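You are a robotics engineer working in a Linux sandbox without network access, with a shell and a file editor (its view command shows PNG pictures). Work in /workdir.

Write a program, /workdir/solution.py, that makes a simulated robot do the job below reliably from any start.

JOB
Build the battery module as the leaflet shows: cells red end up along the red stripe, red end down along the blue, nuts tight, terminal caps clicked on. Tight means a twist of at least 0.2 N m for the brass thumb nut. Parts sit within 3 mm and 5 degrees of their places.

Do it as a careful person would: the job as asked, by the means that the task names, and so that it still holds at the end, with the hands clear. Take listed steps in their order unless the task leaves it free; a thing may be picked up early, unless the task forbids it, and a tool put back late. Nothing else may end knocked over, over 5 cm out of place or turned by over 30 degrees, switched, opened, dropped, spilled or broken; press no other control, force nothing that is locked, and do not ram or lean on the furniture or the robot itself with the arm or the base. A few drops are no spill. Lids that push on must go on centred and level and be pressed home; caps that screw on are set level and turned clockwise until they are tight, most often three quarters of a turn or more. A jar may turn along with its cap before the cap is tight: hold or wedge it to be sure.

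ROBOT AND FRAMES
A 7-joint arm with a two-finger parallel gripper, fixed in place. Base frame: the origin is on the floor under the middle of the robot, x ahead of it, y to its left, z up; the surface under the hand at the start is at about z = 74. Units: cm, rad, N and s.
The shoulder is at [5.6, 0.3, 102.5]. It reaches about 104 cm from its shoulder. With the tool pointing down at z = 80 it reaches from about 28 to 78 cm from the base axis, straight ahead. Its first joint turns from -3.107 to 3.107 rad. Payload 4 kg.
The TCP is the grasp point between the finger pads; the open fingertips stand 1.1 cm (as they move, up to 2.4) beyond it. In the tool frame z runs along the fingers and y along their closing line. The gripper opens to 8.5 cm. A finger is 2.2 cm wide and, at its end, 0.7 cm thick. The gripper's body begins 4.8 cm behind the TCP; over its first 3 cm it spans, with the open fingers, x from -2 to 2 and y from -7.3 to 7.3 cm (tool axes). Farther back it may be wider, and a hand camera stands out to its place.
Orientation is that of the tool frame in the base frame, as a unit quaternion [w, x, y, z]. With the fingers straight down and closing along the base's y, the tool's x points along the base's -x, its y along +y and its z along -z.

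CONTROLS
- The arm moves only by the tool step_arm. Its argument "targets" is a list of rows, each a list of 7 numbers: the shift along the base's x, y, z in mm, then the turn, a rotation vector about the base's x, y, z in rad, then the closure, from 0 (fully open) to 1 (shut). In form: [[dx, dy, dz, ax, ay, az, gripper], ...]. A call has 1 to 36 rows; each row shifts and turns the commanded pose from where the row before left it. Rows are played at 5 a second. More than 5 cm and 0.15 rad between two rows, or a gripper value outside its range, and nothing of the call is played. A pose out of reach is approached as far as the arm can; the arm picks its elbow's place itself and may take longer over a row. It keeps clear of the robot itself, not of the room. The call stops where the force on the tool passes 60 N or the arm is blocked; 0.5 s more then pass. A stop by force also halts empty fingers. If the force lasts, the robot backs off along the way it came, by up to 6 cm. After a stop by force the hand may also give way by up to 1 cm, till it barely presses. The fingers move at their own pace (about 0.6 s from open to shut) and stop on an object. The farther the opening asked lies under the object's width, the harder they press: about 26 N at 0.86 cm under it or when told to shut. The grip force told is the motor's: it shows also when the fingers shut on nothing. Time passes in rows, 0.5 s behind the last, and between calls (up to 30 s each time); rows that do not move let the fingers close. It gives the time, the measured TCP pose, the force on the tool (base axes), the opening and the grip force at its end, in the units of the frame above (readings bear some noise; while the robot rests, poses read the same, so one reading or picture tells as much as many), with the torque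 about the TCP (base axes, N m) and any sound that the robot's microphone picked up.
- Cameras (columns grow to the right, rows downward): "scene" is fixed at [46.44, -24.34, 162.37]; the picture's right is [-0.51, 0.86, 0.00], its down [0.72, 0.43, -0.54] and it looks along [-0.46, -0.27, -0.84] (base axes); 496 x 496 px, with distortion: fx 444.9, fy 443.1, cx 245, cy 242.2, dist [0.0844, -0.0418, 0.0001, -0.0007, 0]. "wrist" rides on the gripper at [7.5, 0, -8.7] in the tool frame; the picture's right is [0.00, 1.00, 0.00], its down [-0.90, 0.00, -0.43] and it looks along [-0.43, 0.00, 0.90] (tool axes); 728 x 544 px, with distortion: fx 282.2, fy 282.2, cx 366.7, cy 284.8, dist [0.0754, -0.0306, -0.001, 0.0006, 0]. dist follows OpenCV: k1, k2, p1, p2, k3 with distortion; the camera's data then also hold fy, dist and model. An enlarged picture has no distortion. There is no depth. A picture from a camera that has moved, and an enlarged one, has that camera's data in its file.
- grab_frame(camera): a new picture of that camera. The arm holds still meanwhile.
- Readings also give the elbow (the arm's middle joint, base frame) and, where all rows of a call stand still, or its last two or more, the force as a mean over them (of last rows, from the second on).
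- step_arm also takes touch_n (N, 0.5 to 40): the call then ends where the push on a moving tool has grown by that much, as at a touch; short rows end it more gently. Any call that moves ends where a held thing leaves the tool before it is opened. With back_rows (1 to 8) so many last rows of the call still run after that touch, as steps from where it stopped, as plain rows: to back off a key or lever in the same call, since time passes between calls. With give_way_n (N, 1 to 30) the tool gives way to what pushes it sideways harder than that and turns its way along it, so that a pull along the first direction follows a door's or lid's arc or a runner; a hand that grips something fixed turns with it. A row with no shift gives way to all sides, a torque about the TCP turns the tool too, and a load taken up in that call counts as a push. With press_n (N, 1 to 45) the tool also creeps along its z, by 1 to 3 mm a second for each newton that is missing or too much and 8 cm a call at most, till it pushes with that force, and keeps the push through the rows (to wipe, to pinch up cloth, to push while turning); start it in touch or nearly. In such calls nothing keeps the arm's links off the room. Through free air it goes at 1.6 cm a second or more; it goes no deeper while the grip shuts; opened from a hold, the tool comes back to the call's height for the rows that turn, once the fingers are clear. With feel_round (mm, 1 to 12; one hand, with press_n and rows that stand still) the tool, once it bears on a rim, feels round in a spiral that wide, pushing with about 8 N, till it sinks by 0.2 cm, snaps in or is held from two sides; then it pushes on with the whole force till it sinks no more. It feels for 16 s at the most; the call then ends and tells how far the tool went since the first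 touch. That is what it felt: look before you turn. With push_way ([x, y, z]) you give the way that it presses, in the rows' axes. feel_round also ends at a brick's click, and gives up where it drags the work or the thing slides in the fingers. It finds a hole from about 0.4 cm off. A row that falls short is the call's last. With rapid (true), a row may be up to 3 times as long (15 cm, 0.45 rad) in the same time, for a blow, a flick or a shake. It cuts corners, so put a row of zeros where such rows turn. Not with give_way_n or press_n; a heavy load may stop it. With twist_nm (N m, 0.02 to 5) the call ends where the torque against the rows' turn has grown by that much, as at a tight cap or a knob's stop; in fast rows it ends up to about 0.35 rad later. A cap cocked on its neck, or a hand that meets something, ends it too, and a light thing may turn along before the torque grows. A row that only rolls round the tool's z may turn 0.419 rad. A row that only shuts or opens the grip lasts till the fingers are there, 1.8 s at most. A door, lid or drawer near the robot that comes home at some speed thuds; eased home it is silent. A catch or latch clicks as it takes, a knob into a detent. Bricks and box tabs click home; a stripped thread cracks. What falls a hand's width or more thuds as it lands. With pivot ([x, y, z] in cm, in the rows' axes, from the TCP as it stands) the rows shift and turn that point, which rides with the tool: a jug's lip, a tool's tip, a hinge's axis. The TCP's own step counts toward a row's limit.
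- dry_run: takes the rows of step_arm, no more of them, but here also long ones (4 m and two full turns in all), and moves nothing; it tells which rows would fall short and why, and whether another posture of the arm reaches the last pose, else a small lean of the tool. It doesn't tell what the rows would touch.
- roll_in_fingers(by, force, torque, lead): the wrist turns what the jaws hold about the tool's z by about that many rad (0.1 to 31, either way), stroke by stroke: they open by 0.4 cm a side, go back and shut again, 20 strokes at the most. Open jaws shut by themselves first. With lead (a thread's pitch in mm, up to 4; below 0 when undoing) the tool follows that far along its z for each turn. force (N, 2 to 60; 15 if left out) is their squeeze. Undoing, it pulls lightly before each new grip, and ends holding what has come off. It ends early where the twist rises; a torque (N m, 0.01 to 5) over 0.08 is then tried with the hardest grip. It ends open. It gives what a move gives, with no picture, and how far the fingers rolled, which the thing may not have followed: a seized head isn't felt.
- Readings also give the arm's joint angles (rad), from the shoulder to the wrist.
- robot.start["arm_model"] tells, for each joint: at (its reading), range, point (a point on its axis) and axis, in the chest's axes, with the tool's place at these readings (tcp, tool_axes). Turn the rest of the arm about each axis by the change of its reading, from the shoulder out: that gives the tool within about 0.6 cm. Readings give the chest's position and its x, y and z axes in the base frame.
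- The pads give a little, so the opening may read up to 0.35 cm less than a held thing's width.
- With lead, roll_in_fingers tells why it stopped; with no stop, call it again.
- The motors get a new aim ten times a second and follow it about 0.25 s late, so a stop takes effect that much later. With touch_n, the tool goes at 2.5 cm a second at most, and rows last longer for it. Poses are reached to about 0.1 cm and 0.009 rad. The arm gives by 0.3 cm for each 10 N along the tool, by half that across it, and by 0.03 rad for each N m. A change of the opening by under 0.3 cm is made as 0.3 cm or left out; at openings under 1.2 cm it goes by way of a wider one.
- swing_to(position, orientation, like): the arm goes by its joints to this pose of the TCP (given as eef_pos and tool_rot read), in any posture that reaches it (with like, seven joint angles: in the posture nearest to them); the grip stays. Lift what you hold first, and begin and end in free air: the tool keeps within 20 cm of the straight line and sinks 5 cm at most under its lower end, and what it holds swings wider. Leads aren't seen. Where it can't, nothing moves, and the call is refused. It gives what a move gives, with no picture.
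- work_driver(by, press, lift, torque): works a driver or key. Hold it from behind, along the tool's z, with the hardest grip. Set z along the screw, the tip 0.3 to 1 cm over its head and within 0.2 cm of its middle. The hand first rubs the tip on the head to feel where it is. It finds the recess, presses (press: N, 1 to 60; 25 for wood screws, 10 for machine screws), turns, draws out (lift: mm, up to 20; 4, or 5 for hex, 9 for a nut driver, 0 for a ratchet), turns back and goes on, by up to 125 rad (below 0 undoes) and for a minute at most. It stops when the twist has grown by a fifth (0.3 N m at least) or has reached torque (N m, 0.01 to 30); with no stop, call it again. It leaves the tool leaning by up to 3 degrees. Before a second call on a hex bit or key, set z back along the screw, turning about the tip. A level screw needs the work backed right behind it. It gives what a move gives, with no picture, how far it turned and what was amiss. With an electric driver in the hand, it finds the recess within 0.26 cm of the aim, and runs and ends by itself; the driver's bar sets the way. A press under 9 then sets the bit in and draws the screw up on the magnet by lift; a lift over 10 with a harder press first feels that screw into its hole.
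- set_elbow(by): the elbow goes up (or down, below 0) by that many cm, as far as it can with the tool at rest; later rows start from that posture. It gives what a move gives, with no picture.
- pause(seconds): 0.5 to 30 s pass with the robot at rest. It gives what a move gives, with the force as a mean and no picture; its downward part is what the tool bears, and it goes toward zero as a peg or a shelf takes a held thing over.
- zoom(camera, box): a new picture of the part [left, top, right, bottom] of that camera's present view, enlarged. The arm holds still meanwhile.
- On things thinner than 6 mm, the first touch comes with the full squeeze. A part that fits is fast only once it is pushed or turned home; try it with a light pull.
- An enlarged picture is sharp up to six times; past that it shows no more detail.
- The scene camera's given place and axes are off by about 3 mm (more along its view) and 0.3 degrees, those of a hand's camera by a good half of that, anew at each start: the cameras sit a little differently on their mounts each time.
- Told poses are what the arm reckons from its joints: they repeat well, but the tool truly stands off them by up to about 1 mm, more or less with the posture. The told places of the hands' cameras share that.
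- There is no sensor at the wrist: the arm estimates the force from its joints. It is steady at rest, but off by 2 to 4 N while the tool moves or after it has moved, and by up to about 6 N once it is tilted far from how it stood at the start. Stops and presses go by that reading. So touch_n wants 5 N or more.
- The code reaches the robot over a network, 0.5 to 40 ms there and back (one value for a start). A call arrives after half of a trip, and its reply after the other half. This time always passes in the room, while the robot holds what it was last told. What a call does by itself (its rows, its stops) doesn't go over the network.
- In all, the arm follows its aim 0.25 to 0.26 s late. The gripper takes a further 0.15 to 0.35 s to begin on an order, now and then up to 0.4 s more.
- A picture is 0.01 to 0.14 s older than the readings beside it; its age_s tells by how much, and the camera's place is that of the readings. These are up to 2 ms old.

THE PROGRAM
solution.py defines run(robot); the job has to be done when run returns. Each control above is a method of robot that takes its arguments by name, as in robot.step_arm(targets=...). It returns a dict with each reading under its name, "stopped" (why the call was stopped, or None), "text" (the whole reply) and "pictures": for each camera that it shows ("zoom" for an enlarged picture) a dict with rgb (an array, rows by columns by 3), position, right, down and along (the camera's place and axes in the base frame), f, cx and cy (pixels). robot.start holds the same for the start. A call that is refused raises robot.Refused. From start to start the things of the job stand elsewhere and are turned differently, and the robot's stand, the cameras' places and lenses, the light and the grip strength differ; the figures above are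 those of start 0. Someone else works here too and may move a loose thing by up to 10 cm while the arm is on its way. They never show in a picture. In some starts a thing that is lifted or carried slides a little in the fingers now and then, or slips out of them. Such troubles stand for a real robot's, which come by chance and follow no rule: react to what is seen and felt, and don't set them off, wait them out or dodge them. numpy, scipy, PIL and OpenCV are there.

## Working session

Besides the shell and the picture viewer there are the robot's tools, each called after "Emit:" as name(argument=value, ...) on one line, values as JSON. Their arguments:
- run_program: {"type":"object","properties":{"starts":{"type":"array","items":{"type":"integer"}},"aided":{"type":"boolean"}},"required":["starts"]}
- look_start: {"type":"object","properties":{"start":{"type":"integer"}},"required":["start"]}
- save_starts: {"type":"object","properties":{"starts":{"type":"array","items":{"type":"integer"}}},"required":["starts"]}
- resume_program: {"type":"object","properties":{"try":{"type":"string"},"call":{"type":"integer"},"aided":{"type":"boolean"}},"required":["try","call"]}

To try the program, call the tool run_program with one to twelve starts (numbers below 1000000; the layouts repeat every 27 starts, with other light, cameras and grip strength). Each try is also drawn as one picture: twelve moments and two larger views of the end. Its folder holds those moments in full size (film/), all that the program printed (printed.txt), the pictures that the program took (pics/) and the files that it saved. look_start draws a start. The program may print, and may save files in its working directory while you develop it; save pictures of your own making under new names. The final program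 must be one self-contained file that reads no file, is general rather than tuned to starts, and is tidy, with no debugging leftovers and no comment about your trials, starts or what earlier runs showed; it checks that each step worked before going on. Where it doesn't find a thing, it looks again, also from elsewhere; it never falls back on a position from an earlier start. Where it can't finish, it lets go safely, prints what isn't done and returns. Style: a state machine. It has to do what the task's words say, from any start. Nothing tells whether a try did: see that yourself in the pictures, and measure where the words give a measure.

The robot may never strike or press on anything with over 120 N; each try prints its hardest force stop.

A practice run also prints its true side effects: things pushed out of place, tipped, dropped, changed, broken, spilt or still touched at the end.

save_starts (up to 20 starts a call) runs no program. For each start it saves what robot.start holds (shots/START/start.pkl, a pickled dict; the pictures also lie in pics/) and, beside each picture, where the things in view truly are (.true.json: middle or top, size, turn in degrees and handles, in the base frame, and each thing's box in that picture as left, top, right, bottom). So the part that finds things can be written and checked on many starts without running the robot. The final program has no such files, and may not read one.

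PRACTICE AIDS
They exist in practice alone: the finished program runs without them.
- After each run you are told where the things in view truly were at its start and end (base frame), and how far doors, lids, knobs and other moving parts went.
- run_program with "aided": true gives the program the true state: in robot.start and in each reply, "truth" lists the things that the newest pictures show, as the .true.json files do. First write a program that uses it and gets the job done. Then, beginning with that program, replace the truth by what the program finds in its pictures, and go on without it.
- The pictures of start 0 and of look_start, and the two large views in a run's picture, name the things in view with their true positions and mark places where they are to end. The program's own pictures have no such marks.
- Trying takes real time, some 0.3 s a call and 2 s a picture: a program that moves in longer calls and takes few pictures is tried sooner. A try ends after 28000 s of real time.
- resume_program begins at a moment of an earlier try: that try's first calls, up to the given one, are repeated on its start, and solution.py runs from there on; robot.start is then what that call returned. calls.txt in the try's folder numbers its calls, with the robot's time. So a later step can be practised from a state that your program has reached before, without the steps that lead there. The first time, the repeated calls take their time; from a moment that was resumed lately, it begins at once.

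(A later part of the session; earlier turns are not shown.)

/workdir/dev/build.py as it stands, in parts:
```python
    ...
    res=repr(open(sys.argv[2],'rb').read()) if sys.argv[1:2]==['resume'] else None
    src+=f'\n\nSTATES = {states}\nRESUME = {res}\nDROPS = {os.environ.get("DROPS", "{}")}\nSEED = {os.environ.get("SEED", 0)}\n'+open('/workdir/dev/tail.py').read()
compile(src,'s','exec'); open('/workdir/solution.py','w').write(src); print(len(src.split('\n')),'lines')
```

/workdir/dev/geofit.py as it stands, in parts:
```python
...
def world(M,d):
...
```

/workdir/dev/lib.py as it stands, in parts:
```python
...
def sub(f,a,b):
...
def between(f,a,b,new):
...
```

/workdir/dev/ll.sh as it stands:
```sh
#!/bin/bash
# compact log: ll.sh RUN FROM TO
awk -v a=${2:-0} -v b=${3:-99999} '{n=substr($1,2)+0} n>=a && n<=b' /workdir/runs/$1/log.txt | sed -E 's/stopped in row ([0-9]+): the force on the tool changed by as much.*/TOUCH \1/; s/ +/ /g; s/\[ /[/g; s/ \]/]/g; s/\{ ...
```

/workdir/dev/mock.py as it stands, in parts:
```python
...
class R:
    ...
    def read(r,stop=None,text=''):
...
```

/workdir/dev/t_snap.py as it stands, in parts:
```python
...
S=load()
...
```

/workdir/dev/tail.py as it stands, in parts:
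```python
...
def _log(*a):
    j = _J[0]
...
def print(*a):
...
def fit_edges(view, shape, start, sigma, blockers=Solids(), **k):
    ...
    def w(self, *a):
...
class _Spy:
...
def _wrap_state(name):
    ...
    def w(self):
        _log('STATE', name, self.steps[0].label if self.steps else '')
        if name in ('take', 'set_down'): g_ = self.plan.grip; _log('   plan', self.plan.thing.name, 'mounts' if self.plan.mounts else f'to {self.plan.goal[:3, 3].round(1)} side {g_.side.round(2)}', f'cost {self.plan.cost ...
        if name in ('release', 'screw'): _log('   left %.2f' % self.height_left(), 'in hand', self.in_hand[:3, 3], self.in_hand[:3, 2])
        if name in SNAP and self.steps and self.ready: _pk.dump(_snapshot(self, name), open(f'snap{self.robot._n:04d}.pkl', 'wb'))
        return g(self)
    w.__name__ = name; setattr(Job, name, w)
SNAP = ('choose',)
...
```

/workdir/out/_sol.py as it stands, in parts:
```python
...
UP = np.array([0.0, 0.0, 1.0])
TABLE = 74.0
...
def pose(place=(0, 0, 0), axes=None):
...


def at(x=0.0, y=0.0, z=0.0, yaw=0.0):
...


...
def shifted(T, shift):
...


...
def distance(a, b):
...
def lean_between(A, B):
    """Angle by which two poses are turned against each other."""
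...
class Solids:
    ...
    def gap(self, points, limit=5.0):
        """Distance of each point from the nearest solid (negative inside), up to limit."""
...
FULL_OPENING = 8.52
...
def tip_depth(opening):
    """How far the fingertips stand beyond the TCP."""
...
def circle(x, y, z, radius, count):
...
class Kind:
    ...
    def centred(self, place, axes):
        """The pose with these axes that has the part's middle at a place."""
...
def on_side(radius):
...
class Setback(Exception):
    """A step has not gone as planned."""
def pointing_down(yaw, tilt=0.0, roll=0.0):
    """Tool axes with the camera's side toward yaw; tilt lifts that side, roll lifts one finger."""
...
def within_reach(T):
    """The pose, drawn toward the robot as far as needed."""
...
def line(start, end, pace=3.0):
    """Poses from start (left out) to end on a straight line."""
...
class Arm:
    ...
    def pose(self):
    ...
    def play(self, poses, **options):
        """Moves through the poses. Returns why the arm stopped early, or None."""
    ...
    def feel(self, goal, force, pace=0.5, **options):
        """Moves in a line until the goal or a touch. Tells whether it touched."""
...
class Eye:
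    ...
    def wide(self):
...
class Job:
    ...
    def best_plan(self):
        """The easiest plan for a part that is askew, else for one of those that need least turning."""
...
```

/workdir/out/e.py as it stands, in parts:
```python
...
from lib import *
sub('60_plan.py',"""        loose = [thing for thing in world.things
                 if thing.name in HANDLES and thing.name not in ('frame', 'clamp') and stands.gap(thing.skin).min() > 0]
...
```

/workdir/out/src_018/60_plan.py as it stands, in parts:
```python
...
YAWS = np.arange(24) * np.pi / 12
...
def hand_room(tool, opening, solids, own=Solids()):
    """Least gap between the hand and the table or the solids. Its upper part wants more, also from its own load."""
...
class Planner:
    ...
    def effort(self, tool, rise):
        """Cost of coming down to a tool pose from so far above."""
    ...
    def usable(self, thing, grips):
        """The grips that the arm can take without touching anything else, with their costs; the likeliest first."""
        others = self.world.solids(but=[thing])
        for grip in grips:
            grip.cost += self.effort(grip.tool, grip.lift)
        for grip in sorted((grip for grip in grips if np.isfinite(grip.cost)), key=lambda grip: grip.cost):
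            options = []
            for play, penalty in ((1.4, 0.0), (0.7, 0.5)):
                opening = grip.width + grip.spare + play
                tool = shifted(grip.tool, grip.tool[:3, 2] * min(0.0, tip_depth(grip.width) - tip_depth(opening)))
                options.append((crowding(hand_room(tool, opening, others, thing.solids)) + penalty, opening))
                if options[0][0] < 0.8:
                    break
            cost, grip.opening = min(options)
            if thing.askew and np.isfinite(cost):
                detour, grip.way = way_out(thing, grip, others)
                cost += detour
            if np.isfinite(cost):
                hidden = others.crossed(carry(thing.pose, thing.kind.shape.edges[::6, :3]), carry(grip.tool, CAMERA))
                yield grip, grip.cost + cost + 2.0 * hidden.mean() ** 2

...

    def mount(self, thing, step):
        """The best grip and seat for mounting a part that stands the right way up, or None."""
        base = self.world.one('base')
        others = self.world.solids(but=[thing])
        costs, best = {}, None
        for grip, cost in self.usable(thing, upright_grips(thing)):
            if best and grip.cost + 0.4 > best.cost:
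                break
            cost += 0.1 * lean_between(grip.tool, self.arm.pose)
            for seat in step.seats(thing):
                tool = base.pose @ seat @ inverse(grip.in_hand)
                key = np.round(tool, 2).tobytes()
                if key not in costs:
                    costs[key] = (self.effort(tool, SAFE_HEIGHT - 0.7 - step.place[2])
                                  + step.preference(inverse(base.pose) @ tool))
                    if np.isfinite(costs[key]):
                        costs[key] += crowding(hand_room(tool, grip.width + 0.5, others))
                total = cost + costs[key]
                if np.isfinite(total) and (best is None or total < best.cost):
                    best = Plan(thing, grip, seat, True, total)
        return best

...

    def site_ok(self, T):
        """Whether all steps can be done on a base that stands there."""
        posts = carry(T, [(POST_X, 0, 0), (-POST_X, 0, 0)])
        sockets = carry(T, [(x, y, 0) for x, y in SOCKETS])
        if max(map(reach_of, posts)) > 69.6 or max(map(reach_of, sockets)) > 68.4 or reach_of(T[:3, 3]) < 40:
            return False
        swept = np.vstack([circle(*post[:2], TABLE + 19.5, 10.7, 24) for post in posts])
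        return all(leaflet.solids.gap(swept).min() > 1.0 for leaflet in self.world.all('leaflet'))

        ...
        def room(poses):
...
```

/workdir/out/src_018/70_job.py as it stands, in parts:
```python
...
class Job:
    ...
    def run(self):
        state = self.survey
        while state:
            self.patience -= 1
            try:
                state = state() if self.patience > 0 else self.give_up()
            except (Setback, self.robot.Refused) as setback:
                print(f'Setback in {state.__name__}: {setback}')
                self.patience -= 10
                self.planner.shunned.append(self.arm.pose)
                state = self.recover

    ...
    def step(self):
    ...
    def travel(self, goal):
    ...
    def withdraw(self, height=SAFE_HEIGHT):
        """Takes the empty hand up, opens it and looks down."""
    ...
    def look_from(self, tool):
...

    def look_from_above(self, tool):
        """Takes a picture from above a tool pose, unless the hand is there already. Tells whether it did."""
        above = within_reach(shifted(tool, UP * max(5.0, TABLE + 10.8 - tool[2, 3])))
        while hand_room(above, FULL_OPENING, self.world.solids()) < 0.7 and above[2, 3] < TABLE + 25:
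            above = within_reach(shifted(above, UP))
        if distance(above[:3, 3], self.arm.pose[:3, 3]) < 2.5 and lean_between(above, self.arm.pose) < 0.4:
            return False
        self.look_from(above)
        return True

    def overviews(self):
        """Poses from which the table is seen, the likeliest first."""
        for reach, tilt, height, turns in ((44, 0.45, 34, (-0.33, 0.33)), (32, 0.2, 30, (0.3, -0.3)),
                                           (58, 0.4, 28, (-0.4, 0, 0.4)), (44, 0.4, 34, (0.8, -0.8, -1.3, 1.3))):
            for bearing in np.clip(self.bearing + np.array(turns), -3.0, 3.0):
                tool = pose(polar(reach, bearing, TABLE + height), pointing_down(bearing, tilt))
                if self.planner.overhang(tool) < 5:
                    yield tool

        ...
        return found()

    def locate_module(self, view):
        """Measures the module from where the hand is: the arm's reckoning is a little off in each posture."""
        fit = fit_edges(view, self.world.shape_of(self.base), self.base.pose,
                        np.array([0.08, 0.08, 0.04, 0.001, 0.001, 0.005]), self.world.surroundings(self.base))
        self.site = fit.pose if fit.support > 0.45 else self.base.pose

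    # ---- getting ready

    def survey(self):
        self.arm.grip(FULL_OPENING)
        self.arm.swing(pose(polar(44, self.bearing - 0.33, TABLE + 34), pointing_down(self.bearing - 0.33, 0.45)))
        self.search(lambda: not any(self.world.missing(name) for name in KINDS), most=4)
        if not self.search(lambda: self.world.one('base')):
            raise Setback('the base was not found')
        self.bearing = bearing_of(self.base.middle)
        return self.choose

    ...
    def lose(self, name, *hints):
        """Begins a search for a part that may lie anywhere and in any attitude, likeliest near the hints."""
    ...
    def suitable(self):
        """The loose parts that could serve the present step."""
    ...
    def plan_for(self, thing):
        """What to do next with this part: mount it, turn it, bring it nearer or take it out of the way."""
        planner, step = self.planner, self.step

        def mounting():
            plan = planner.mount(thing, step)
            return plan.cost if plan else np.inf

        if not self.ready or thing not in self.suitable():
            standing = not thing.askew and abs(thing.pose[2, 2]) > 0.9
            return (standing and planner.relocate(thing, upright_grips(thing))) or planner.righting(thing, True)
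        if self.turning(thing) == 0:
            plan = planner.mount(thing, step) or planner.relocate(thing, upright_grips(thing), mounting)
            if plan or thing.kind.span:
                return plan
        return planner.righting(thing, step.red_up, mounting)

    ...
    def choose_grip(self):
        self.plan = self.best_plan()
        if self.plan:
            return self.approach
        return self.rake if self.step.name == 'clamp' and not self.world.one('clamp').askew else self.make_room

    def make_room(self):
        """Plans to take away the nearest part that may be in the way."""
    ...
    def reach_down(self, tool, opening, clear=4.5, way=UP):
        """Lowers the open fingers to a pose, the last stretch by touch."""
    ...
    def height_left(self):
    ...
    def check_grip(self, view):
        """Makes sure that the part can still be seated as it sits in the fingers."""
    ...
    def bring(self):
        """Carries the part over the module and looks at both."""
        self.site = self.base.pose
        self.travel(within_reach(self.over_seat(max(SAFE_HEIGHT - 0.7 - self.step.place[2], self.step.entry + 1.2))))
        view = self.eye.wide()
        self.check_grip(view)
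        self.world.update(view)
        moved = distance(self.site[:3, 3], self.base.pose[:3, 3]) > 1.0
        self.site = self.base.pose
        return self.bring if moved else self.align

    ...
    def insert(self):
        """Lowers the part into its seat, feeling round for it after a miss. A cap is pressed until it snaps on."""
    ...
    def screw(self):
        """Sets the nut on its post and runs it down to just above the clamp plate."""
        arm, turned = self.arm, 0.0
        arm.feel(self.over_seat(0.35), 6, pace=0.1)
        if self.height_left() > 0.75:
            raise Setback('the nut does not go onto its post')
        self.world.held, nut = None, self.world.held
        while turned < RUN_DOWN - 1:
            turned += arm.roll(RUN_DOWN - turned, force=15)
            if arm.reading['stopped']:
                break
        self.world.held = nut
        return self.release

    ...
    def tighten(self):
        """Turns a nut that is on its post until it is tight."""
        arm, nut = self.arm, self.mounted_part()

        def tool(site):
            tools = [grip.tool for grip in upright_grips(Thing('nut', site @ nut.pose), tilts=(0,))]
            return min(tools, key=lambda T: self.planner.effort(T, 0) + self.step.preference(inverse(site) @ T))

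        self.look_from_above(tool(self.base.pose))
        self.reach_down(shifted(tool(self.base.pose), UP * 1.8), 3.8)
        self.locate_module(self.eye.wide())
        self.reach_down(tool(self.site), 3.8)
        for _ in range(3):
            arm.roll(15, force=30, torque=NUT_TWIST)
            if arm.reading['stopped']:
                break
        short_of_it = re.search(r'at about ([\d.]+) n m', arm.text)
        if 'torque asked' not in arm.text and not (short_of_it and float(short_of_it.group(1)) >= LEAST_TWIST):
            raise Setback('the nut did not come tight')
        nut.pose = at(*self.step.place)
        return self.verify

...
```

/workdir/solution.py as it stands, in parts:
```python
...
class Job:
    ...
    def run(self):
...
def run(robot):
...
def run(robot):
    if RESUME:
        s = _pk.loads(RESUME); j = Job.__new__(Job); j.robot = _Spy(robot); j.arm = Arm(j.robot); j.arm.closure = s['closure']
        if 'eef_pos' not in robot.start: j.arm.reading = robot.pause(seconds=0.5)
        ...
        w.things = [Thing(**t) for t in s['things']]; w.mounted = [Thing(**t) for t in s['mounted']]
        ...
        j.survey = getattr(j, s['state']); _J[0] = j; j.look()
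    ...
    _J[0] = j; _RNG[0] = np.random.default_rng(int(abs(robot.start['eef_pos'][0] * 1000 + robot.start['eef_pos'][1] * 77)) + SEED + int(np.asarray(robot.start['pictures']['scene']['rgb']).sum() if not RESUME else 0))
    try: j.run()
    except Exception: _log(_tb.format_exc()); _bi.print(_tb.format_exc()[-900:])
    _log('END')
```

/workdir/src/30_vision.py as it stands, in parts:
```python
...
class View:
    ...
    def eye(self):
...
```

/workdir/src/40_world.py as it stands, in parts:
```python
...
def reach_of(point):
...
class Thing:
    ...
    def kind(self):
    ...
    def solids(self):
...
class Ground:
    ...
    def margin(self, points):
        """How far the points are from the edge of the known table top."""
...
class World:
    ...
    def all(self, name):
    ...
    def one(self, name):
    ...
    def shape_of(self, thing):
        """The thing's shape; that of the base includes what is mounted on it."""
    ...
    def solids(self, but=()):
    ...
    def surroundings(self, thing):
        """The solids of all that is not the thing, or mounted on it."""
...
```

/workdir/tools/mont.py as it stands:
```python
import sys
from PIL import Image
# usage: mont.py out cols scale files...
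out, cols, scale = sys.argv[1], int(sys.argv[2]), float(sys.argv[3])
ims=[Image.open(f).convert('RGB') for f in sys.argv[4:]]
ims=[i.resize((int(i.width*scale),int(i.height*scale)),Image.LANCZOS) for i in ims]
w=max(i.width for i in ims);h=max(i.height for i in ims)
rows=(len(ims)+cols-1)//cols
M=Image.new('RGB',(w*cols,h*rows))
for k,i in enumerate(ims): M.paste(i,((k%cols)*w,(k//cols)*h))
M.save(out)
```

```bash
cd /workdir
python - <<'E'
import sys; sys.path.insert(0,'dev')
from lib import *
J='70_job.py'; P='60_plan.py'
sub(J,"if self.height_left() > 0.75:","if self.height_left() > 0.82:")
between(J,"    def locate_module","    # ---- getting ready",'''    def locate_module(self, view):
        """Measures the module from where the hand is, since the arm's reckoning is a little off in each posture.

        Tells whether the picture, as far as it shows the module, agrees with the result.
        """
        base = self.base
        for slack in (0.08, 0.25):
            sigma = np.array([slack, slack, 0.04, 0.001, 0.001, slack / 16])
            fit = fit_edges(view, self.world.shape_of(base), base.pose, sigma, self.world.surroundings(base))
            if fit.support > 0.45:
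                self.site = fit.pose
                return True
        self.site = base.pose
        return fit.share < 0.1

''')
sub(J,'''            self.check_grip(view)
            self.locate_module(view)
''','''            self.check_grip(view)
            if not self.locate_module(view):
                raise Setback('the module is not where it was')
''')
sub(J,'''        self.locate_module(self.eye.wide())
''','''        if not self.locate_module(self.eye.wide()):
            raise Setback('the module is not where it was')
''')
sub(J,"planner, step = self.planner, self.step\n","planner, step, base = self.planner, self.step, self.base\n")
sub(J,"plan = planner.mount(thing, step)\n","plan = planner.mount(thing, step, base)\n")
sub(J,"planner.mount(thing, step) or","planner.mount(thing, step, base) or")
sub(P,"def mount(self, thing, step):","def mount(self, thing, step, base):")
sub(P,"        base = self.world.one('base')\n        others = self.world.solids(but=[thing])\n        costs","        others = self.world.solids(but=[thing])\n        costs")
sub(J,'''        if self.plan:
            return self.approach
        wanted[0].sure = False
        raise Setback(f'no grip was found for the {self.step.label}')
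''','''        return self.approach if self.plan else self.drag

    def drag(self):
        """Drags a part that cannot be gripped where it lies toward free room."""
        thing, arm = max(self.suitable(), key=lambda thing: thing.askew), self.arm
        dragging = self.planner.dragging(thing)
        thing.sure = False
        if dragging is None:
            raise Setback(f'no grip was found for the {self.step.label}')
        tool, way = dragging
        back = -tool[:3, 2]
        self.travel(self.above(shifted(tool, 4.5 * (back - UP))))
        self.lose(thing.name, shifted(thing.pose, way))
        try:
            self.reach_down(shifted(tool, UP * 0.4), 0.0, way=back)
            arm.feel(shifted(tool, -UP * 0.5), 6, pace=0.2)
            pressed = shifted(arm.aim, -UP * 0.15)
            arm.play(line(pressed, shifted(pressed, way), 0.5))
        finally:
            arm.play(line(arm.aim, shifted(arm.aim, back * 4.5)))
        self.withdraw()
        return self.choose
''')
between(J,"    def look_from_above","    def overviews",'''    def above(self, tool):
        """The pose over a tool pose in which the open hand is clear of everything."""
        above = within_reach(shifted(tool, UP * max(5.0, TABLE + 10.8 - tool[2, 3])))
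        while hand_room(above, FULL_OPENING, self.world.solids()) < 0.7 and above[2, 3] < TABLE + 25:
            above = within_reach(shifted(above, UP))
        return above

    def look_from_above(self, tool):
        """Takes a picture from above a tool pose, unless the hand is there already. Tells whether it did."""
        above = self.above(tool)
        if distance(above[:3, 3], self.arm.pose[:3, 3]) < 2.5 and lean_between(above, self.arm.pose) < 0.4:
            return False
        self.look_from(above)
        return True

''')
sub(P,'''    def site_ok(self, T):''','''    def dragging(self, thing):
        """A tool pose that sets the shut fingertips on top of a part, and a shift toward free room; or None."""
        others, skin = self.world.solids(but=[thing]), thing.skin
        body, tops = skin[skin[:, 2] > skin[:, 2].min() + 0.25], skin[skin[:, 2] > skin[:, 2].max() - 0.15]
        tops = tops[np.argsort(np.linalg.norm(tops - thing.middle, axis=1))][:24:4]
        ways = []
        for way in circle(0, 0, 0, 3.5, 16):
            gaps = others.gap(body + np.outer((0, 0.15, 0.3, 0.6, 1), way)[:, None], 3.0)
            if gaps.min() > min(gaps[0].min(), 0.0) - 0.15 and self.world.ground.margin(thing.middle + way)[0] > 4:
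                ways.append((0.3 * max(0.0, reach_of(thing.middle + way) - 64) - gaps[-1].mean(), way))
        ways, options = sorted(ways, key=lambda way: way[0])[:4], []
        for top, yaw, tilt in itertools.product(tops, YAWS, (0.2, 0.5, 0.8, 1.0, -0.2, -0.5)):
            axes = pointing_down(yaw, tilt)
            tool = pose(top - axes @ (-1.1 * np.sign(tilt), 0, tip_depth(0)), axes)
            cost = self.effort(tool, 4) + abs(tilt) + 0.1 * distance(top, thing.middle)
            options += [(cost + penalty, tool, way) for penalty, way in ways if np.isfinite(cost)]
        for _, tool, way in sorted(options, key=lambda option: option[0]):
            shifts = (0.1 * way - 0.2 * UP, 0.5 * way, way, -2 * tool[:3, 2], -4.5 * tool[:3, 2])
            if all(hand_room(shifted(tool, shift), 0.0, others) > 0.05 for shift in shifts):
                return tool, way
        return None

    def site_ok(self, T):''')
sub(J,"except (Setback, self.robot.Refused) as setback:\n","except Exception as setback:\n")
sub('/workdir/dev/tail.py',"        return g(self)\n","        try: return g(self)\n        except (Setback, self.robot.Refused): raise\n        except Exception: _log(_tb.format_exc()); _bi.print('BUG', _tb.format_exc()[-500:]); raise\n")
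E
ls runs/019_start59 runs/017_start34 | grep snap | tr '\n' ' '; grep -n "STATE\|PRINT" runs/019_start59/log.txt | sed -n 8,40p | cut -c1-120; cat dev/t_snap.py
```

```text
snap0020.pkl snap0040.pkl snap0059.pkl snap0077.pkl snap0095.pkl snap0110.pkl snap0126.pkl snap0146.pkl snap0164.pkl snap0184.pkl snap0205.pkl snap0223.pkl snap0242.pkl snap0261.pkl snap0279.pkl snap0300.pkl snap0325.pkl snap0348.pkl snap0361.pkl snap0374.pkl snap0389.pkl snap0403.pkl snap0412.pkl snap0415.pkl snap0427.pkl snap0430.pkl snap0447.pkl snap0450.pkl snap0466.pkl snap0486.pkl snap0496.pkl snap0498.pkl snap0500.pkl snap0503.pkl snap0506.pkl snap0510.pkl snap0513.pkl snap0517.pkl snap0520.pkl snap0524.pkl snap0527.pkl snap0530.pkl snap0542.pkl snap0546.pkl snap0549.pkl snap0552.pkl snap0554.pkl snap0557.pkl snap0566.pkl snap0569.pkl snap0571.pkl snap0574.pkl snap0577.pkl snap0579.pkl snap0581.pkl snap0584.pkl snap0596.pkl snap0598.pkl snap0600.pkl snap0602.pkl snap0604.pkl snap0606.pkl snap0608.pkl snap0611.pkl snap0014.pkl snap0026.pkl snap0029.pkl snap0031.pkl snap0034.pkl snap0036.pkl snap0039.pkl snap0041.pkl snap0044.pkl snap0056.pkl snap0059.pkl snap0062.pkl snap0066.pkl snap0078.pkl snap0081.pkl snap0084.pkl snap0087.pkl snap0100.pkl snap0103.pkl snap0116.pkl snap0118.pkl snap0121.pkl snap0123.pkl snap0126.pkl 26:[16 26s] STATE take cooling plate
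33:[21 34s] STATE bring cooling plate
37:[23 39s] PRINT Setback in bring: injected drop
38:[23 39s] STATE recover cooling plate
42:[26 42s] STATE choose cooling plate
43:[26 42s] STATE examine cooling plate
47:[29 47s] STATE choose cooling plate
48:[29 47s] STATE choose_grip cooling plate
49:[29 47s] STATE make_room cooling plate
50:[29 47s] PRINT Setback in make_room: no grip was found for the cooling plate
51:[29 47s] STATE recover cooling plate
54:[31 55s] STATE choose cooling plate
55:[31 55s] STATE examine cooling plate
59:[34 63s] STATE choose cooling plate
60:[34 63s] STATE choose_grip cooling plate
61:[34 63s] STATE approach cooling plate
64:[36 76s] STATE choose cooling plate
65:[36 76s] STATE examine cooling plate
69:[39 81s] STATE choose cooling plate
70:[39 81s] STATE choose_grip cooling plate
71:[39 81s] STATE make_room cooling plate
72:[39 81s] PRINT Setback in make_room: no grip was found for the cooling plate
73:[39 81s] STATE recover cooling plate
76:[41 90s] STATE choose cooling plate
77:[41 90s] STATE examine cooling plate
81:[44 97s] STATE choose cooling plate
82:[44 97s] STATE choose_grip cooling plate
83:[44 97s] STATE approach cooling plate
86:[46 110s] STATE approach cooling plate
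87:[46 110s] STATE take cooling plate
99:[53 120s] PRINT Setback in take: the fingers closed to 1.57 cm, not on the part
100:[53 120s] STATE recover cooling plate
104:[56 123s] STATE choose cooling plate
import sys; sys.path.insert(0,'/workdir/dev')
from lib import *; import replay
np.set_printoptions(precision=2,suppress=True,linewidth=200)
S=load()
def show(p,t0):
    if p is None: print('  NO PLAN %.1fs'%(time.time()-t0)); return
    g=p.grip; print('  plan',p.thing.name,p.thing.middle,'mounts' if p.mounts else f'to {p.goal[:3,3]} side {g.side}',f'cost {p.cost:.2f} w {g.width} open {g.opening:.1f} z',g.tool[:3,2],'way',g.way,'c',g.centre,'%.1fs'%(time.time()-t0))
if __name__=='__main__':
    j=replay.job(S,'/workdir/runs/013_start12/snap0357.pkl'); w=j.world; n=w.one('nut'); b=w.one('base')
    print(S.carry(S.inverse(b.pose),n.middle))
    for z,flip in (((-.29,.15,.945),0),((0,0,1),0),((-.29,.15,.945),1)):
        R=S.turn(S.shortest_turn(S.UP,z))@(S.about_x(np.pi)[:3,:3] if flip else np.eye(3)); n.pose=S.pose(np.array([62.6,6.46,76.2])-R@(0,0,.94),R); n.askew=True
        print(S.carry(S.inverse(b.pose),n.middle),w.solids(but=[n]).gap(n.skin).min()); t=time.time(); show(j.best_plan(),t)
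    j=replay.job(S,'/workdir/runs/013_start34/snap0283.pkl'); w=j.world
    print([(t.name,t.middle,t.pose[:3,2]) for t in w.things if t.name in('cell','nut')])
    t=time.time(); p=j.best_plan(); show(p,t)
    t=time.time(); j.make_room(); show(j.plan,t)
    j=replay.job(S,sorted(glob.glob('/workdir/runs/017_start34/snap05*.pkl'))[1]); w=j.world; n=w.one('black cap'); b=w.one('base')
    for xy in ((6.2,-3.95),(2,-3.95),(0,4.0),(6.7,-1.5),(6.7,1.6),(8.8,-2)):
      for yaw in (0,.8,1.57,None):
        n.pose=b.pose@n.kind.centred(np.r_[xy,1.95],(S.at(yaw=yaw)@S.on_side(0) if yaw is not None else np.eye(4))[:3,:3]); n.askew=True; n.sure=True
        print(xy,yaw,end=''); t=time.time(); show(j.best_plan(),t)
```

```bash
cd /workdir && cat > dev/t_drag.py <<'E'
import sys; sys.path.insert(0,'/workdir/dev')
from t_snap import *
j=replay.job(S,sorted(glob.glob('/workdir/runs/017_start34/snap05*.pkl'))[1]); w=j.world; n=w.one('black cap'); b=w.one('base'); Rb=b.pose[:3,:3]
for xy in ((6.2,-3.95),(2,-3.95),(0,4.0),(6.7,-1.5),(6.7,1.6),(-6.7,1.6),(-6.7,-1.6),(8.8,-2)):
  for yaw in (0,1.57,None):
    n.pose=b.pose@n.kind.centred(np.r_[xy,1.95],(S.at(yaw=yaw)@S.on_side(0) if yaw is not None else np.eye(4))[:3,:3]); n.askew=True; n.sure=True
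    t=time.time(); p=j.best_plan(); t1=time.time(); d=None if p else j.planner.dragging(n)
    print(xy,yaw,'grip' if p else d and ('drag z',d[0][:3,2]@Rb,'way',d[1]@Rb),'%.0fs %.1fs'%(t1-t,time.time()-t1))
E
python dev/t_drag.py; cat runs/019_start59/calls.txt | sed -n 22,30p | cut -c1-100; python dev/build.py resume runs/019_start59/snap0026.pkl
```

```text
(6.2, -3.95) 0 grip 2s 0.0s
(6.2, -3.95) 1.57 grip 3s 0.0s
(6.2, -3.95) None grip 7s 0.0s
(2, -3.95) 0 grip 3s 0.0s
(2, -3.95) 1.57 grip 4s 0.0s
(2, -3.95) None grip 8s 0.0s
(0, 4.0) 0 grip 3s 0.0s
(0, 4.0) 1.57 grip 2s 0.0s
(0, 4.0) None grip 7s 0.0s
(6.7, -1.5) 0 ('drag z', array([ 0.05,  0.84, -0.54]), 'way', array([-0.45, -3.47, -0.  ])) 11s 4.3s
(6.7, -1.5) 1.57 None 12s 4.3s
(6.7, -1.5) None ('drag z', array([ 0.05,  0.84, -0.54]), 'way', array([ 3.47, -0.45, -0.  ])) 38s 6.0s
(6.7, 1.6) 0 None 10s 4.3s
(6.7, 1.6) 1.57 ('drag z', array([-0.27, -0.8 , -0.54]), 'way', array([0.45, 3.47, 0.  ])) 12s 4.4s
(6.7, 1.6) None ('drag z', array([-0.27, -0.8 , -0.54]), 'way', array([ 3.38,  0.91, -0.  ])) 38s 5.8s
(-6.7, 1.6) 0 None 8s 3.2s
(-6.7, 1.6) 1.57 None 9s 3.3s
(-6.7, 1.6) None None 30s 4.6s
(-6.7, -1.6) 0 None 8s 3.7s
(-6.7, -1.6) 1.57 ('drag z', array([ 0.27,  0.8 , -0.54]), 'way', array([-0.45, -3.47, -0.  ])) 9s 1.8s
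(-6.7, -1.6) None ('drag z', array([ 0.05,  0.84, -0.54]), 'way', array([ 0.91, -3.38, -0.  ])) 31s 3.0s
(8.8, -2) 0 grip 2s 0.0s
(8.8, -2) 1.57 grip 3s 0.0s
(8.8, -2) None grip 8s 0.0s
22 39.4 s step_arm
23 40.1 s step_arm
24 41.8 s step_arm
25 41.8 s grab_frame
26 46.6 s step_arm
27 46.6 s grab_frame
28 49.4 s zoom
29 55.2 s step_arm
30 55.2 s grab_frame
2935 lines
```

```bash
cd /workdir && python - <<'E'
s=open('solution.py').read()
s=s.replace("    try: j.run()\n","    j.steps = j.steps[:2]\n    try: j.run()\n")
open('solution.py','w').write(s)
E
```

```text
(no output)
```

Emit:
resume_program(try="019_start59", call=25)

```text
start 59: the program ran to its end; ended at 724 s after 223 calls; force stops 0; side effects: none; picture: runs/020_start59/film.png
truly, at the start (base frame, cm): module base middle [66.7, -9.9, 79.0], turned -171.0 degrees; cooling plate middle [70.8, 22.3, 75.3], turned -63.0 degrees; upper cell frame middle [64.3, -36.2, 76.8], turned -82.0 degrees; clamp plate middle [74.2, -35.0, 75.6], turned -99.0 degrees; round battery cell middle [63.4, 12.6, 77.6], turned -106.0 degrees; round battery cell middle [62.4, 9.2, 77.6], turned -106.0 degrees; round battery cell middle [61.5, 5.7, 77.6], turned -106.0 degrees; round battery cell middle [42.0, 12.4, 77.2], turned -74.0 degrees; round battery cell middle [68.1, 11.3, 77.6], turned -106.0 degrees; round battery cell middle [67.1, 7.8, 77.6], turned -106.0 degrees; round battery cell middle [66.1, 4.4, 77.6], turned -106.0 degrees; round battery cell middle [65.1, 0.9, 77.6], turned -106.0 degrees; nickel bus bar middle [45.5, -17.8, 75.3], turned 9.0 degrees; copper bus bar middle [53.8, -29.1, 75.3], turned -96.0 degrees; red terminal cap middle [43.2, -26.0, 74.8], turned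 -162.0 degrees; black terminal cap middle [49.8, -4.8, 74.8], turned -86.0 degrees
truly, at the end (base frame, cm): module base middle [66.7, -9.9, 79.0], turned -171.0 degrees; cooling plate middle [49.9, -45.9, 79.2], turned 86.0 degrees; upper cell frame middle [64.3, -36.2, 76.8], turned -82.0 degrees; clamp plate middle [74.2, -35.0, 75.6], turned -99.0 degrees; round battery cell middle [63.4, 12.6, 77.6], turned -106.0 degrees; round battery cell middle [62.4, 9.2, 77.6], turned -106.0 degrees; round battery cell middle [61.5, 5.7, 77.6], turned -106.0 degrees; round battery cell middle [42.0, 12.4, 77.2], turned -74.0 degrees; round battery cell middle [68.1, 11.3, 77.6], turned -106.0 degrees; round battery cell middle [67.1, 7.8, 77.6], turned -106.0 degrees; round battery cell middle [66.1, 4.4, 77.6], turned -106.0 degrees; round battery cell middle [65.1, 0.9, 77.6], turned -106.0 degrees; nickel bus bar middle [45.5, -17.8, 75.3], turned 9.0 degrees; copper bus bar middle [53.8, -29.1, 75.3], turned -96.0 degrees; red terminal cap middle [43.2, -26.0, 74.8], turned -162.0 degrees; black terminal cap middle [49.8, -4.8, 74.8], turned -86.0 degrees
[132] Setback in take: the fingers closed to 1.6 cm, not on the part
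[180] Setback in choose: the arm does not get there
[192] Setback in choose: the arm does not get there
[205] Setback in choose: the arm does not get there
[223] Setback in take: the fingers closed to 1.64 cm, not on the part
[224] Not done: cooling plate, cell 1 on the blue side
```

```bash
cd /workdir && grep -v "   fit\|  [0-9]*r \[" runs/020_start59/log.txt | cut -c1-250 | head -120
```

```text
[2 42s]    update 2 3.6s gone [] new [] missing {'cell': 1} cooler[ 67.1 -14.4  76.5]A?z[-0. -0.  1.]m2.25
[2 42s] STATE choose cooling plate
[2 42s] STATE examine cooling plate
[4 48s]    update 4 3.3s gone [] new [] missing {'cell': 1} cooler[ 67.1 -14.4  76.5]A?z[-0. -0.  1.]m2.25
[5 48s]    pinpoint 5 5.0s cooler ['[ 67.03 -14.51  76.54] askew True z[0.01 0.01 1.  ] x[ 0.99  0.11 -0.01] merit 2.21 sup 0.94']
[5 48s] STATE choose cooling plate
[5 48s] STATE choose_grip cooling plate
[5 48s] STATE make_room cooling plate
[5 48s] STATE drag cooling plate
[14 70s]    update 14 3.2s gone [] new [] missing {'cell': 1} cooler[ 67.  -14.5  76.5]A?z[0.01 0.01 1.  ]m2.20
[14 70s] STATE choose cooling plate
[14 70s] STATE examine cooling plate
[16 78s]    update 16 3.4s gone ['cooler[ 67.  -14.5]'] new ['cooler[ 67.3 -17.5]'] missing {'cell': 1} cooler[ 67.3 -17.5  74.8]A?z[ 0.35 -0.94 -0.03]m2.24
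[16 78s] STATE choose cooling plate
[16 78s] STATE examine cooling plate
[18 85s]    update 18 2.3s gone [] new [] missing {'cell': 1} cooler[ 67.  -17.8  74.8]A?z[ 0.35 -0.94  0.02]m2.37
[19 85s]    pinpoint 19 4.8s cooler ['[ 67.01 -17.89  74.85] askew True z[-0.35  0.93 -0.1 ] x[-0.94 -0.35 -0.  ] merit 2.09 sup 0.76']
[19 85s] STATE choose cooling plate
[19 85s] STATE choose_grip cooling plate
[19 85s] STATE approach cooling plate
[22 103s]    update 22 1.6s gone [] new [] missing {'cell': 1} cooler[ 67.  -17.9  74.8]Az[-0.35  0.93 -0.1 ]m2.37
[22 103s] STATE approach cooling plate
[22 103s] STATE take cooling plate
[22 103s]    plan cooler to [ 51.3 -46.   79.2] side [-1.  0.  0.] cost 15.05 w 2.6 open 4.0 z [ 0.57  0.12 -0.82] way [0. 0. 1.] c [4.05 0.19 1.3 ]
[27 113s] STATE set_down cooling plate
[27 113s]    plan cooler to [ 51.3 -46.   79.2] side [-1.  0.  0.] cost 15.05 w 2.6 open 4.0 z [ 0.57  0.12 -0.82] way [0. 0. 1.] c [4.05 0.19 1.3 ]
[29 119s]    update 29 0.9s gone [] new [] missing {'cell': 1}
[35 128s]    update 35 2.0s gone [] new [] missing {'cell': 1} cooler[ 50.  -46.   79.2]A?z[-1.    0.02  0.  ]m2.36
[35 128s] STATE choose cooling plate
[35 128s] STATE examine cooling plate
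[37 134s]    update 37 2.5s gone [] new [] missing {'cell': 1} cooler[ 50.  -46.   79.2]A?z[-1.    0.02  0.  ]m2.35
[38 134s]    pinpoint 38 2.9s cooler MIRAGE
[38 134s] STATE choose cooling plate
[40 143s]    update 40 2.6s gone [] new ['cooler[ 51. -42.]'] missing {'cell': 1} cooler[ 51.  -42.   74.8]A?z[ 0.95 -0.31 -0.  ]m1.85
[40 143s] STATE choose cooling plate
[40 143s] STATE examine cooling plate
[42 151s]    update 42 2.7s gone ['cooler[ 51. -42.]'] new ['cooler[ 54.3 -48.6]'] missing {'cell': 1} cooler[ 54.3 -48.6  74.8]A?z[-0.52 -0.86  0.01]m1.65
[42 151s] STATE choose cooling plate
[42 151s] STATE examine cooling plate
[44 156s]    update 44 2.5s gone ['cooler[ 54.3 -48.6]'] new [] missing {'cell': 1, 'cooler': 1}
[44 156s] STATE choose cooling plate
[46 162s]    update 46 2.8s gone [] new [] missing {'cell': 1, 'cooler': 1}
[46 162s] STATE choose cooling plate
[48 169s]    update 48 3.1s gone [] new ['cooler[ 50.2 -49.6]'] missing {'cell': 1} cooler[ 50.2 -49.6  74.8]A?z[-1.   -0.05 -0.01]m2.03
[48 169s] STATE choose cooling plate
[48 169s] STATE examine cooling plate
[50 178s]    update 50 2.6s gone ['cooler[ 50.2 -49.6]'] new ['cooler[ 53.1 -42.2]'] missing {'cell': 1} cooler[ 53.1 -42.2  74.8]A?z[-0.78  0.63  0.01]m1.89
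[50 178s] STATE choose cooling plate
[50 178s] STATE examine cooling plate
[52 186s]    update 52 2.8s gone ['cooler[ 53.1 -42.2]'] new ['cooler[ 46. -46.]'] missing {'cell': 1} cooler[ 46.  -46.   75.3]A?z[-0.   -0.02 -1.  ]m1.58
[52 186s] STATE choose cooling plate
[52 186s] STATE examine cooling plate
[54 192s]    update 54 2.7s gone ['cooler[ 46. -46.]'] new ['cooler[ 56.3 -47.4]'] missing {'cell': 1} cooler[ 56.3 -47.4  74.8]A?z[0.19 0.98 0.  ]m1.78
[54 192s] STATE choose cooling plate
[54 192s] STATE examine cooling plate
[56 200s]    update 56 2.6s gone ['cooler[ 56.3 -47.4]'] new ['cooler[ 44.9 -46.8]'] missing {'cell': 1} cooler[ 44.9 -46.8  75.3]A?z[-0.   -0.01 -1.  ]m1.73
[56 200s] STATE choose cooling plate
[56 200s] STATE examine cooling plate
[58 210s]    update 58 3.4s gone ['cooler[ 44.9 -46.8]'] new ['cell[41.7  8.8]', 'cooler[ 53.5 -45. ]'] missing {} cooler[ 53.5 -45.   75.3]A?z[ 0.  0. -1.]m1.73
[58 210s] STATE choose cooling plate
[58 210s] STATE examine cooling plate
[60 218s]    update 60 2.8s gone ['cooler[ 53.5 -45. ]'] new ['cooler[ 44.9 -51.4]'] missing {} cooler[ 44.9 -51.4  74.8]A?z[ 0.79 -0.62 -0.  ]m1.76
[60 218s] STATE choose cooling plate
[60 218s] STATE examine cooling plate
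[62 225s]    update 62 3.0s gone ['cooler[ 44.9 -51.4]'] new ['cooler[ 53.9 -41.2]'] missing {} cooler[ 53.9 -41.2  74.8]A?z[ 0.78 -0.62  0.  ]m2.00
[62 225s] STATE choose cooling plate
[62 225s] STATE examine cooling plate
[64 232s]    update 64 2.9s gone ['cooler[ 53.9 -41.2]'] new ['cooler[ 48.7 -50.3]'] missing {} cooler[ 48.7 -50.3  74.8]A?z[ 0.98 -0.21 -0.  ]m1.92
[64 232s] STATE choose cooling plate
[64 232s] STATE examine cooling plate
[66 240s]    update 66 3.0s gone ['cooler[ 48.7 -50.3]'] new ['cooler[ 52.1 -41.5]'] missing {} cooler[ 52.1 -41.5  74.8]A?z[ 0.89 -0.45 -0.  ]m2.05
[66 240s] STATE choose cooling plate
[66 240s] STATE examine cooling plate
[68 246s]    update 68 2.8s gone ['cooler[ 52.1 -41.5]'] new ['cooler[ 47.4 -53. ]'] missing {} cooler[ 47.4 -53.   74.8]A?z[-0.95  0.32 -0.01]m1.86
[68 246s] STATE choose cooling plate
[68 246s] STATE examine cooling plate
[70 253s]    update 70 2.8s gone ['cooler[ 47.4 -53. ]'] new ['cooler[ 51.8 -42.4]'] missing {} cooler[ 51.8 -42.4  74.9]A?z[ 0.88 -0.48 -0.03]m2.08
[70 253s] STATE choose cooling plate
[70 253s] STATE examine cooling plate
[72 262s]    update 72 2.8s gone ['cooler[ 51.8 -42.4]'] new [] missing {'cooler': 1}
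[72 262s] STATE choose cooling plate
[74 269s]    update 74 3.1s gone ['cell[41.7  8.8]'] new ['cell[42.  12.5]', 'cooler[66.9  3. ]'] missing {} cooler[66.9  3.  75.3]?z[-0.  0.  1.]m1.60
[74 269s] STATE choose cooling plate
[74 269s] STATE examine cooling plate
[76 276s]    update 76 3.1s gone [] new [] missing {} cooler[66.9  3.  75.3]?z[-0.  0.  1.]m1.59
[77 276s]    pinpoint 77 2.9s cooler MIRAGE
[77 276s] STATE choose cooling plate
[79 290s]    update 79 2.1s gone [] new [] missing {'cooler': 1}
[79 290s] STATE choose cooling plate
[81 295s]    update 81 2.6s gone [] new ['cooler[ 46.  -47.7]'] missing {} cooler[ 46.  -47.7  74.8]A?z[ 0.6 -0.8 -0. ]m1.94
[81 295s] STATE choose cooling plate
[81 295s] STATE examine cooling plate
[83 302s]    update 83 2.8s gone ['cooler[ 46.  -47.7]'] new ['cooler[ 54.1 -46.3]'] missing {} cooler[ 54.1 -46.3  75. ]A?z[-0.19 -0.98 -0.05]m1.72
[83 302s] STATE choose cooling plate
[83 302s] STATE examine cooling plate
[85 308s]    update 85 2.7s gone ['cooler[ 54.1 -46.3]'] new ['cooler[ 62.9 -17.7]'] missing {} cooler[ 62.9 -17.7  78. ]A?z[ 0.13 -0.53 -0.84]m1.68
[85 308s] STATE choose cooling plate
[85 308s] STATE examine cooling plate
[87 316s]    update 87 3.1s gone ['cooler[ 62.9 -17.7]'] new ['cooler[ 50.6 -50.8]'] missing {} cooler[ 50.6 -50.8  74.9]A?z[0.99 0.11 0.  ]m2.11
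[87 316s] STATE choose cooling plate
[87 316s] STATE examine cooling plate
[89 324s]    update 89 2.6s gone ['cooler[ 50.6 -50.8]'] new ['cooler[ 50.3 -41.7]'] missing {} cooler[ 50.3 -41.7  74.8]A?z[ 0.99 -0.1   0.  ]m2.01
[89 324s] STATE choose cooling plate
[89 324s] STATE examine cooling plate
[91 330s]    update 91 2.6s gone ['cooler[ 50.3 -41.7]'] new ['cooler[ 51.8 -51.2]'] missing {} cooler[ 51.8 -51.2  74.8]A?z[ 0.95  0.3  -0.  ]m2.10
[91 330s] STATE choose cooling plate
[91 330s] STATE examine cooling plate
[93 338s]    update 93 2.4s gone ['cooler[ 51.8 -51.2]'] new [] missing {'cooler': 1}
[93 338s] STATE choose cooling plate
[95 349s]    update 95 2.5s gone [] new ['cooler[ 44.8 -51.5]'] missing {} cooler[ 44.8 -51.5  74.8]A?z[-0.74  0.67 -0.  ]m2.23
[95 349s] STATE choose cooling plate
[95 349s] STATE examine cooling plate
[97 358s]    update 97 2.8s gone ['cooler[ 44.8 -51.5]'] new [] missing {'cooler': 1}
[97 358s] STATE choose cooling plate
[99 368s]    update 99 2.7s gone [] new ['cooler[ 39.9 -63.1]'] missing {} cooler[ 39.9 -63.1  76.7]A?z[-0.02 -0.33  0.94]m1.86
[99 368s] STATE choose cooling plate
[99 368s] STATE examine cooling plate
[101 378s]    update 101 3.2s gone ['cooler[ 39.9 -63.1]'] new ['cooler[ 53.2 -43. ]'] missing {} cooler[ 53.2 -43.   74.8]A?z[ 0.66 -0.75 -0.  ]m1.93
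[101 378s] STATE choose cooling plate
[101 378s] STATE examine cooling plate
```

```bash
cd /workdir && python tools/mont.py out/m.png 3 0.66 runs/020_start59/v00{14,16,19,35,37,38}.jpg; W=200 dev/ll.sh 020_start59 5 14; grep -n "PRINT" -B6 runs/020_start59/log.txt | grep -A0 "arm does not" -B6 | cut -c1-220 | head -30
```

```text
[5 48s] pinpoint 5 5.0s cooler ['[67.03 -14.51 76.54] askew True z[0.01 0.01 1.] x[0.99 0.11 -0.01] merit 2.21 sup 0.94']
[5 48s] STATE choose cooling plate
[5 48s] STATE choose_grip cooling plate
[5 48s] STATE make_room cooling plate
[5 48s] STATE drag cooling plate
[6 48s] 5r [6.275 -1.872 -3.472] p [67.08, -14.82, 85.33] F [0.2, 0.9, 2.0] w 8.51 j37 0.1 0.0 
[7 58s] 3r [-0.007 -0.026 -0.139] p [67.1, -14.91, 85.13] F [-0.1, -1.7, 1.1] w 0.0 j37 0.1 0.0 
[8 60s] 9r [-0.88 0.251 -4.399] T9 p [66.15, -14.56, 80.74] F [0.7, 0.0, 2.8] w 0.0 j37 0.1 0.0 
[9 62s] 5r [0. 0. -0.9] T6 p [66.17, -14.61, 80.34] F [-0.9, -1.0, 2.3] w 0.0 j37 0.1 0.0 TOUCH 5
[10 64s] 8r [-0.683 -3.433 -0.15] p [65.47, -18.11, 80.12] F [2.7, 1.0, 1.2] w 0.0 j37 0.1 0.1 
[11 66s] 2r [0.864 -0.231 4.41] p [66.34, -18.35, 84.63] F [0.8, 2.0, 1.0] w 0.0 j37 0.1 0.1 
[12 67s] 2r [0. 0. 3.498] p [66.31, -18.3, 88.07] F [1.7, 0.9, 0.2] w 0.0 j37 0.1 0.1 
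[13 68s] 2r [0. 0. 0.] p [66.32, -18.3, 88.12] F [2.4, 0.3, 0.4] w 8.51 j37 0.1 0.1 
[14 70s] update 14 3.2s gone [] new [] missing {'cell': 1} cooler[67. -14.5 76.5]A?z[0.01 0.01 1.]m2.20
[14 70s] STATE choose cooling plate
[14 70s] STATE examine cooling plate
319-[176 623s]    update 176 2.5s gone ['cooler[ 49.9 -44.1]'] new [] missing {'cooler': 1}
320-[176 623s] STATE choose cooling plate
321-[177 623s]   34r [26.297 58.013 -5.248]  p [56.48, 11.41, 85.05] F [1.0, 0.2, -0.1] w 8.51 j37 1.7 -2.4    
322-[178 634s]   2r [-1.623  8.085 -0.562]  p [56.36, 11.48, 85.03] F [1.2, 0.1, 0.3] w 8.51 j37 1.7 -2.4    
323-[179 635s]   2r [-1.503  8.015 -0.542]  p [56.37, 11.47, 85.03] F [1.2, 0.0, 0.1] w 8.51 j37 1.7 -2.4    
324-[180 636s]   2r [-1.513  8.025 -0.542]  p [56.44, 11.55, 85.03] F [1.6, -0.7, -1.0] w 8.51 j37 1.7 -2.4    
325:[180 636s] PRINT Setback in choose: the arm does not get there
--
336-[188 648s]    pinpoint 188 2.1s cooler MIRAGE
337-[188 648s] STATE choose cooling plate
338-[189 648s]   23r [-15.945  41.049  -3.036]  p [73.96, 3.28, 86.08] F [0.2, -0.9, 1.6] w 8.51 j37 1.7 -1.4    
339-[190 656s]   7r [-11.451  19.154  -1.592]  p [73.33, 3.88, 85.97] F [-0.1, -1.0, 0.4] w 8.51 j37 1.7 -1.4    
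340-[191 657s]   6r [-10.821  18.554  -1.482]  p [73.01, 4.34, 85.98] F [0.3, 0.1, 1.9] w 8.51 j37 1.7 -1.5    
341-[192 658s]   6r [-10.501  18.094  -1.492]  p [72.69, 4.6, 85.85] F [0.5, 0.8, 0.4] w 8.51 j37 1.7 -1.5    
342:[192 658s] PRINT Setback in choose: the arm does not get there
--
354-[201 674s]    update 201 3.0s gone ['cooler[ 49.1 -47. ]'] new [] missing {'cooler': 1}
355-[201 674s] STATE choose cooling plate
356-[202 674s]   27r [12.936 57.376  3.566]  p [44.11, 11.7, 91.61] F [0.6, -0.7, -0.2] w 8.51 j37 1.7 -2.6    
357-[203 682s]   2r [-2.827  5.087  0.337]  p [44.08, 11.77, 91.72] F [1.5, -0.2, -1.0] w 8.51 j37 1.6 -2.6    
358-[204 683s]   2r [-2.797  5.017  0.227]  p [44.08, 11.78, 91.72] F [2.2, -1.6, -0.7] w 8.51 j37 1.6 -2.6    
359-[205 684s]   2r [-2.797  5.007  0.227]  p [44.06, 11.75, 91.79] F [2.4, -1.2, -1.7] w 8.51 j37 1.6 -2.6    
360:[205 684s] PRINT Setback in choose: the arm does not get there
```

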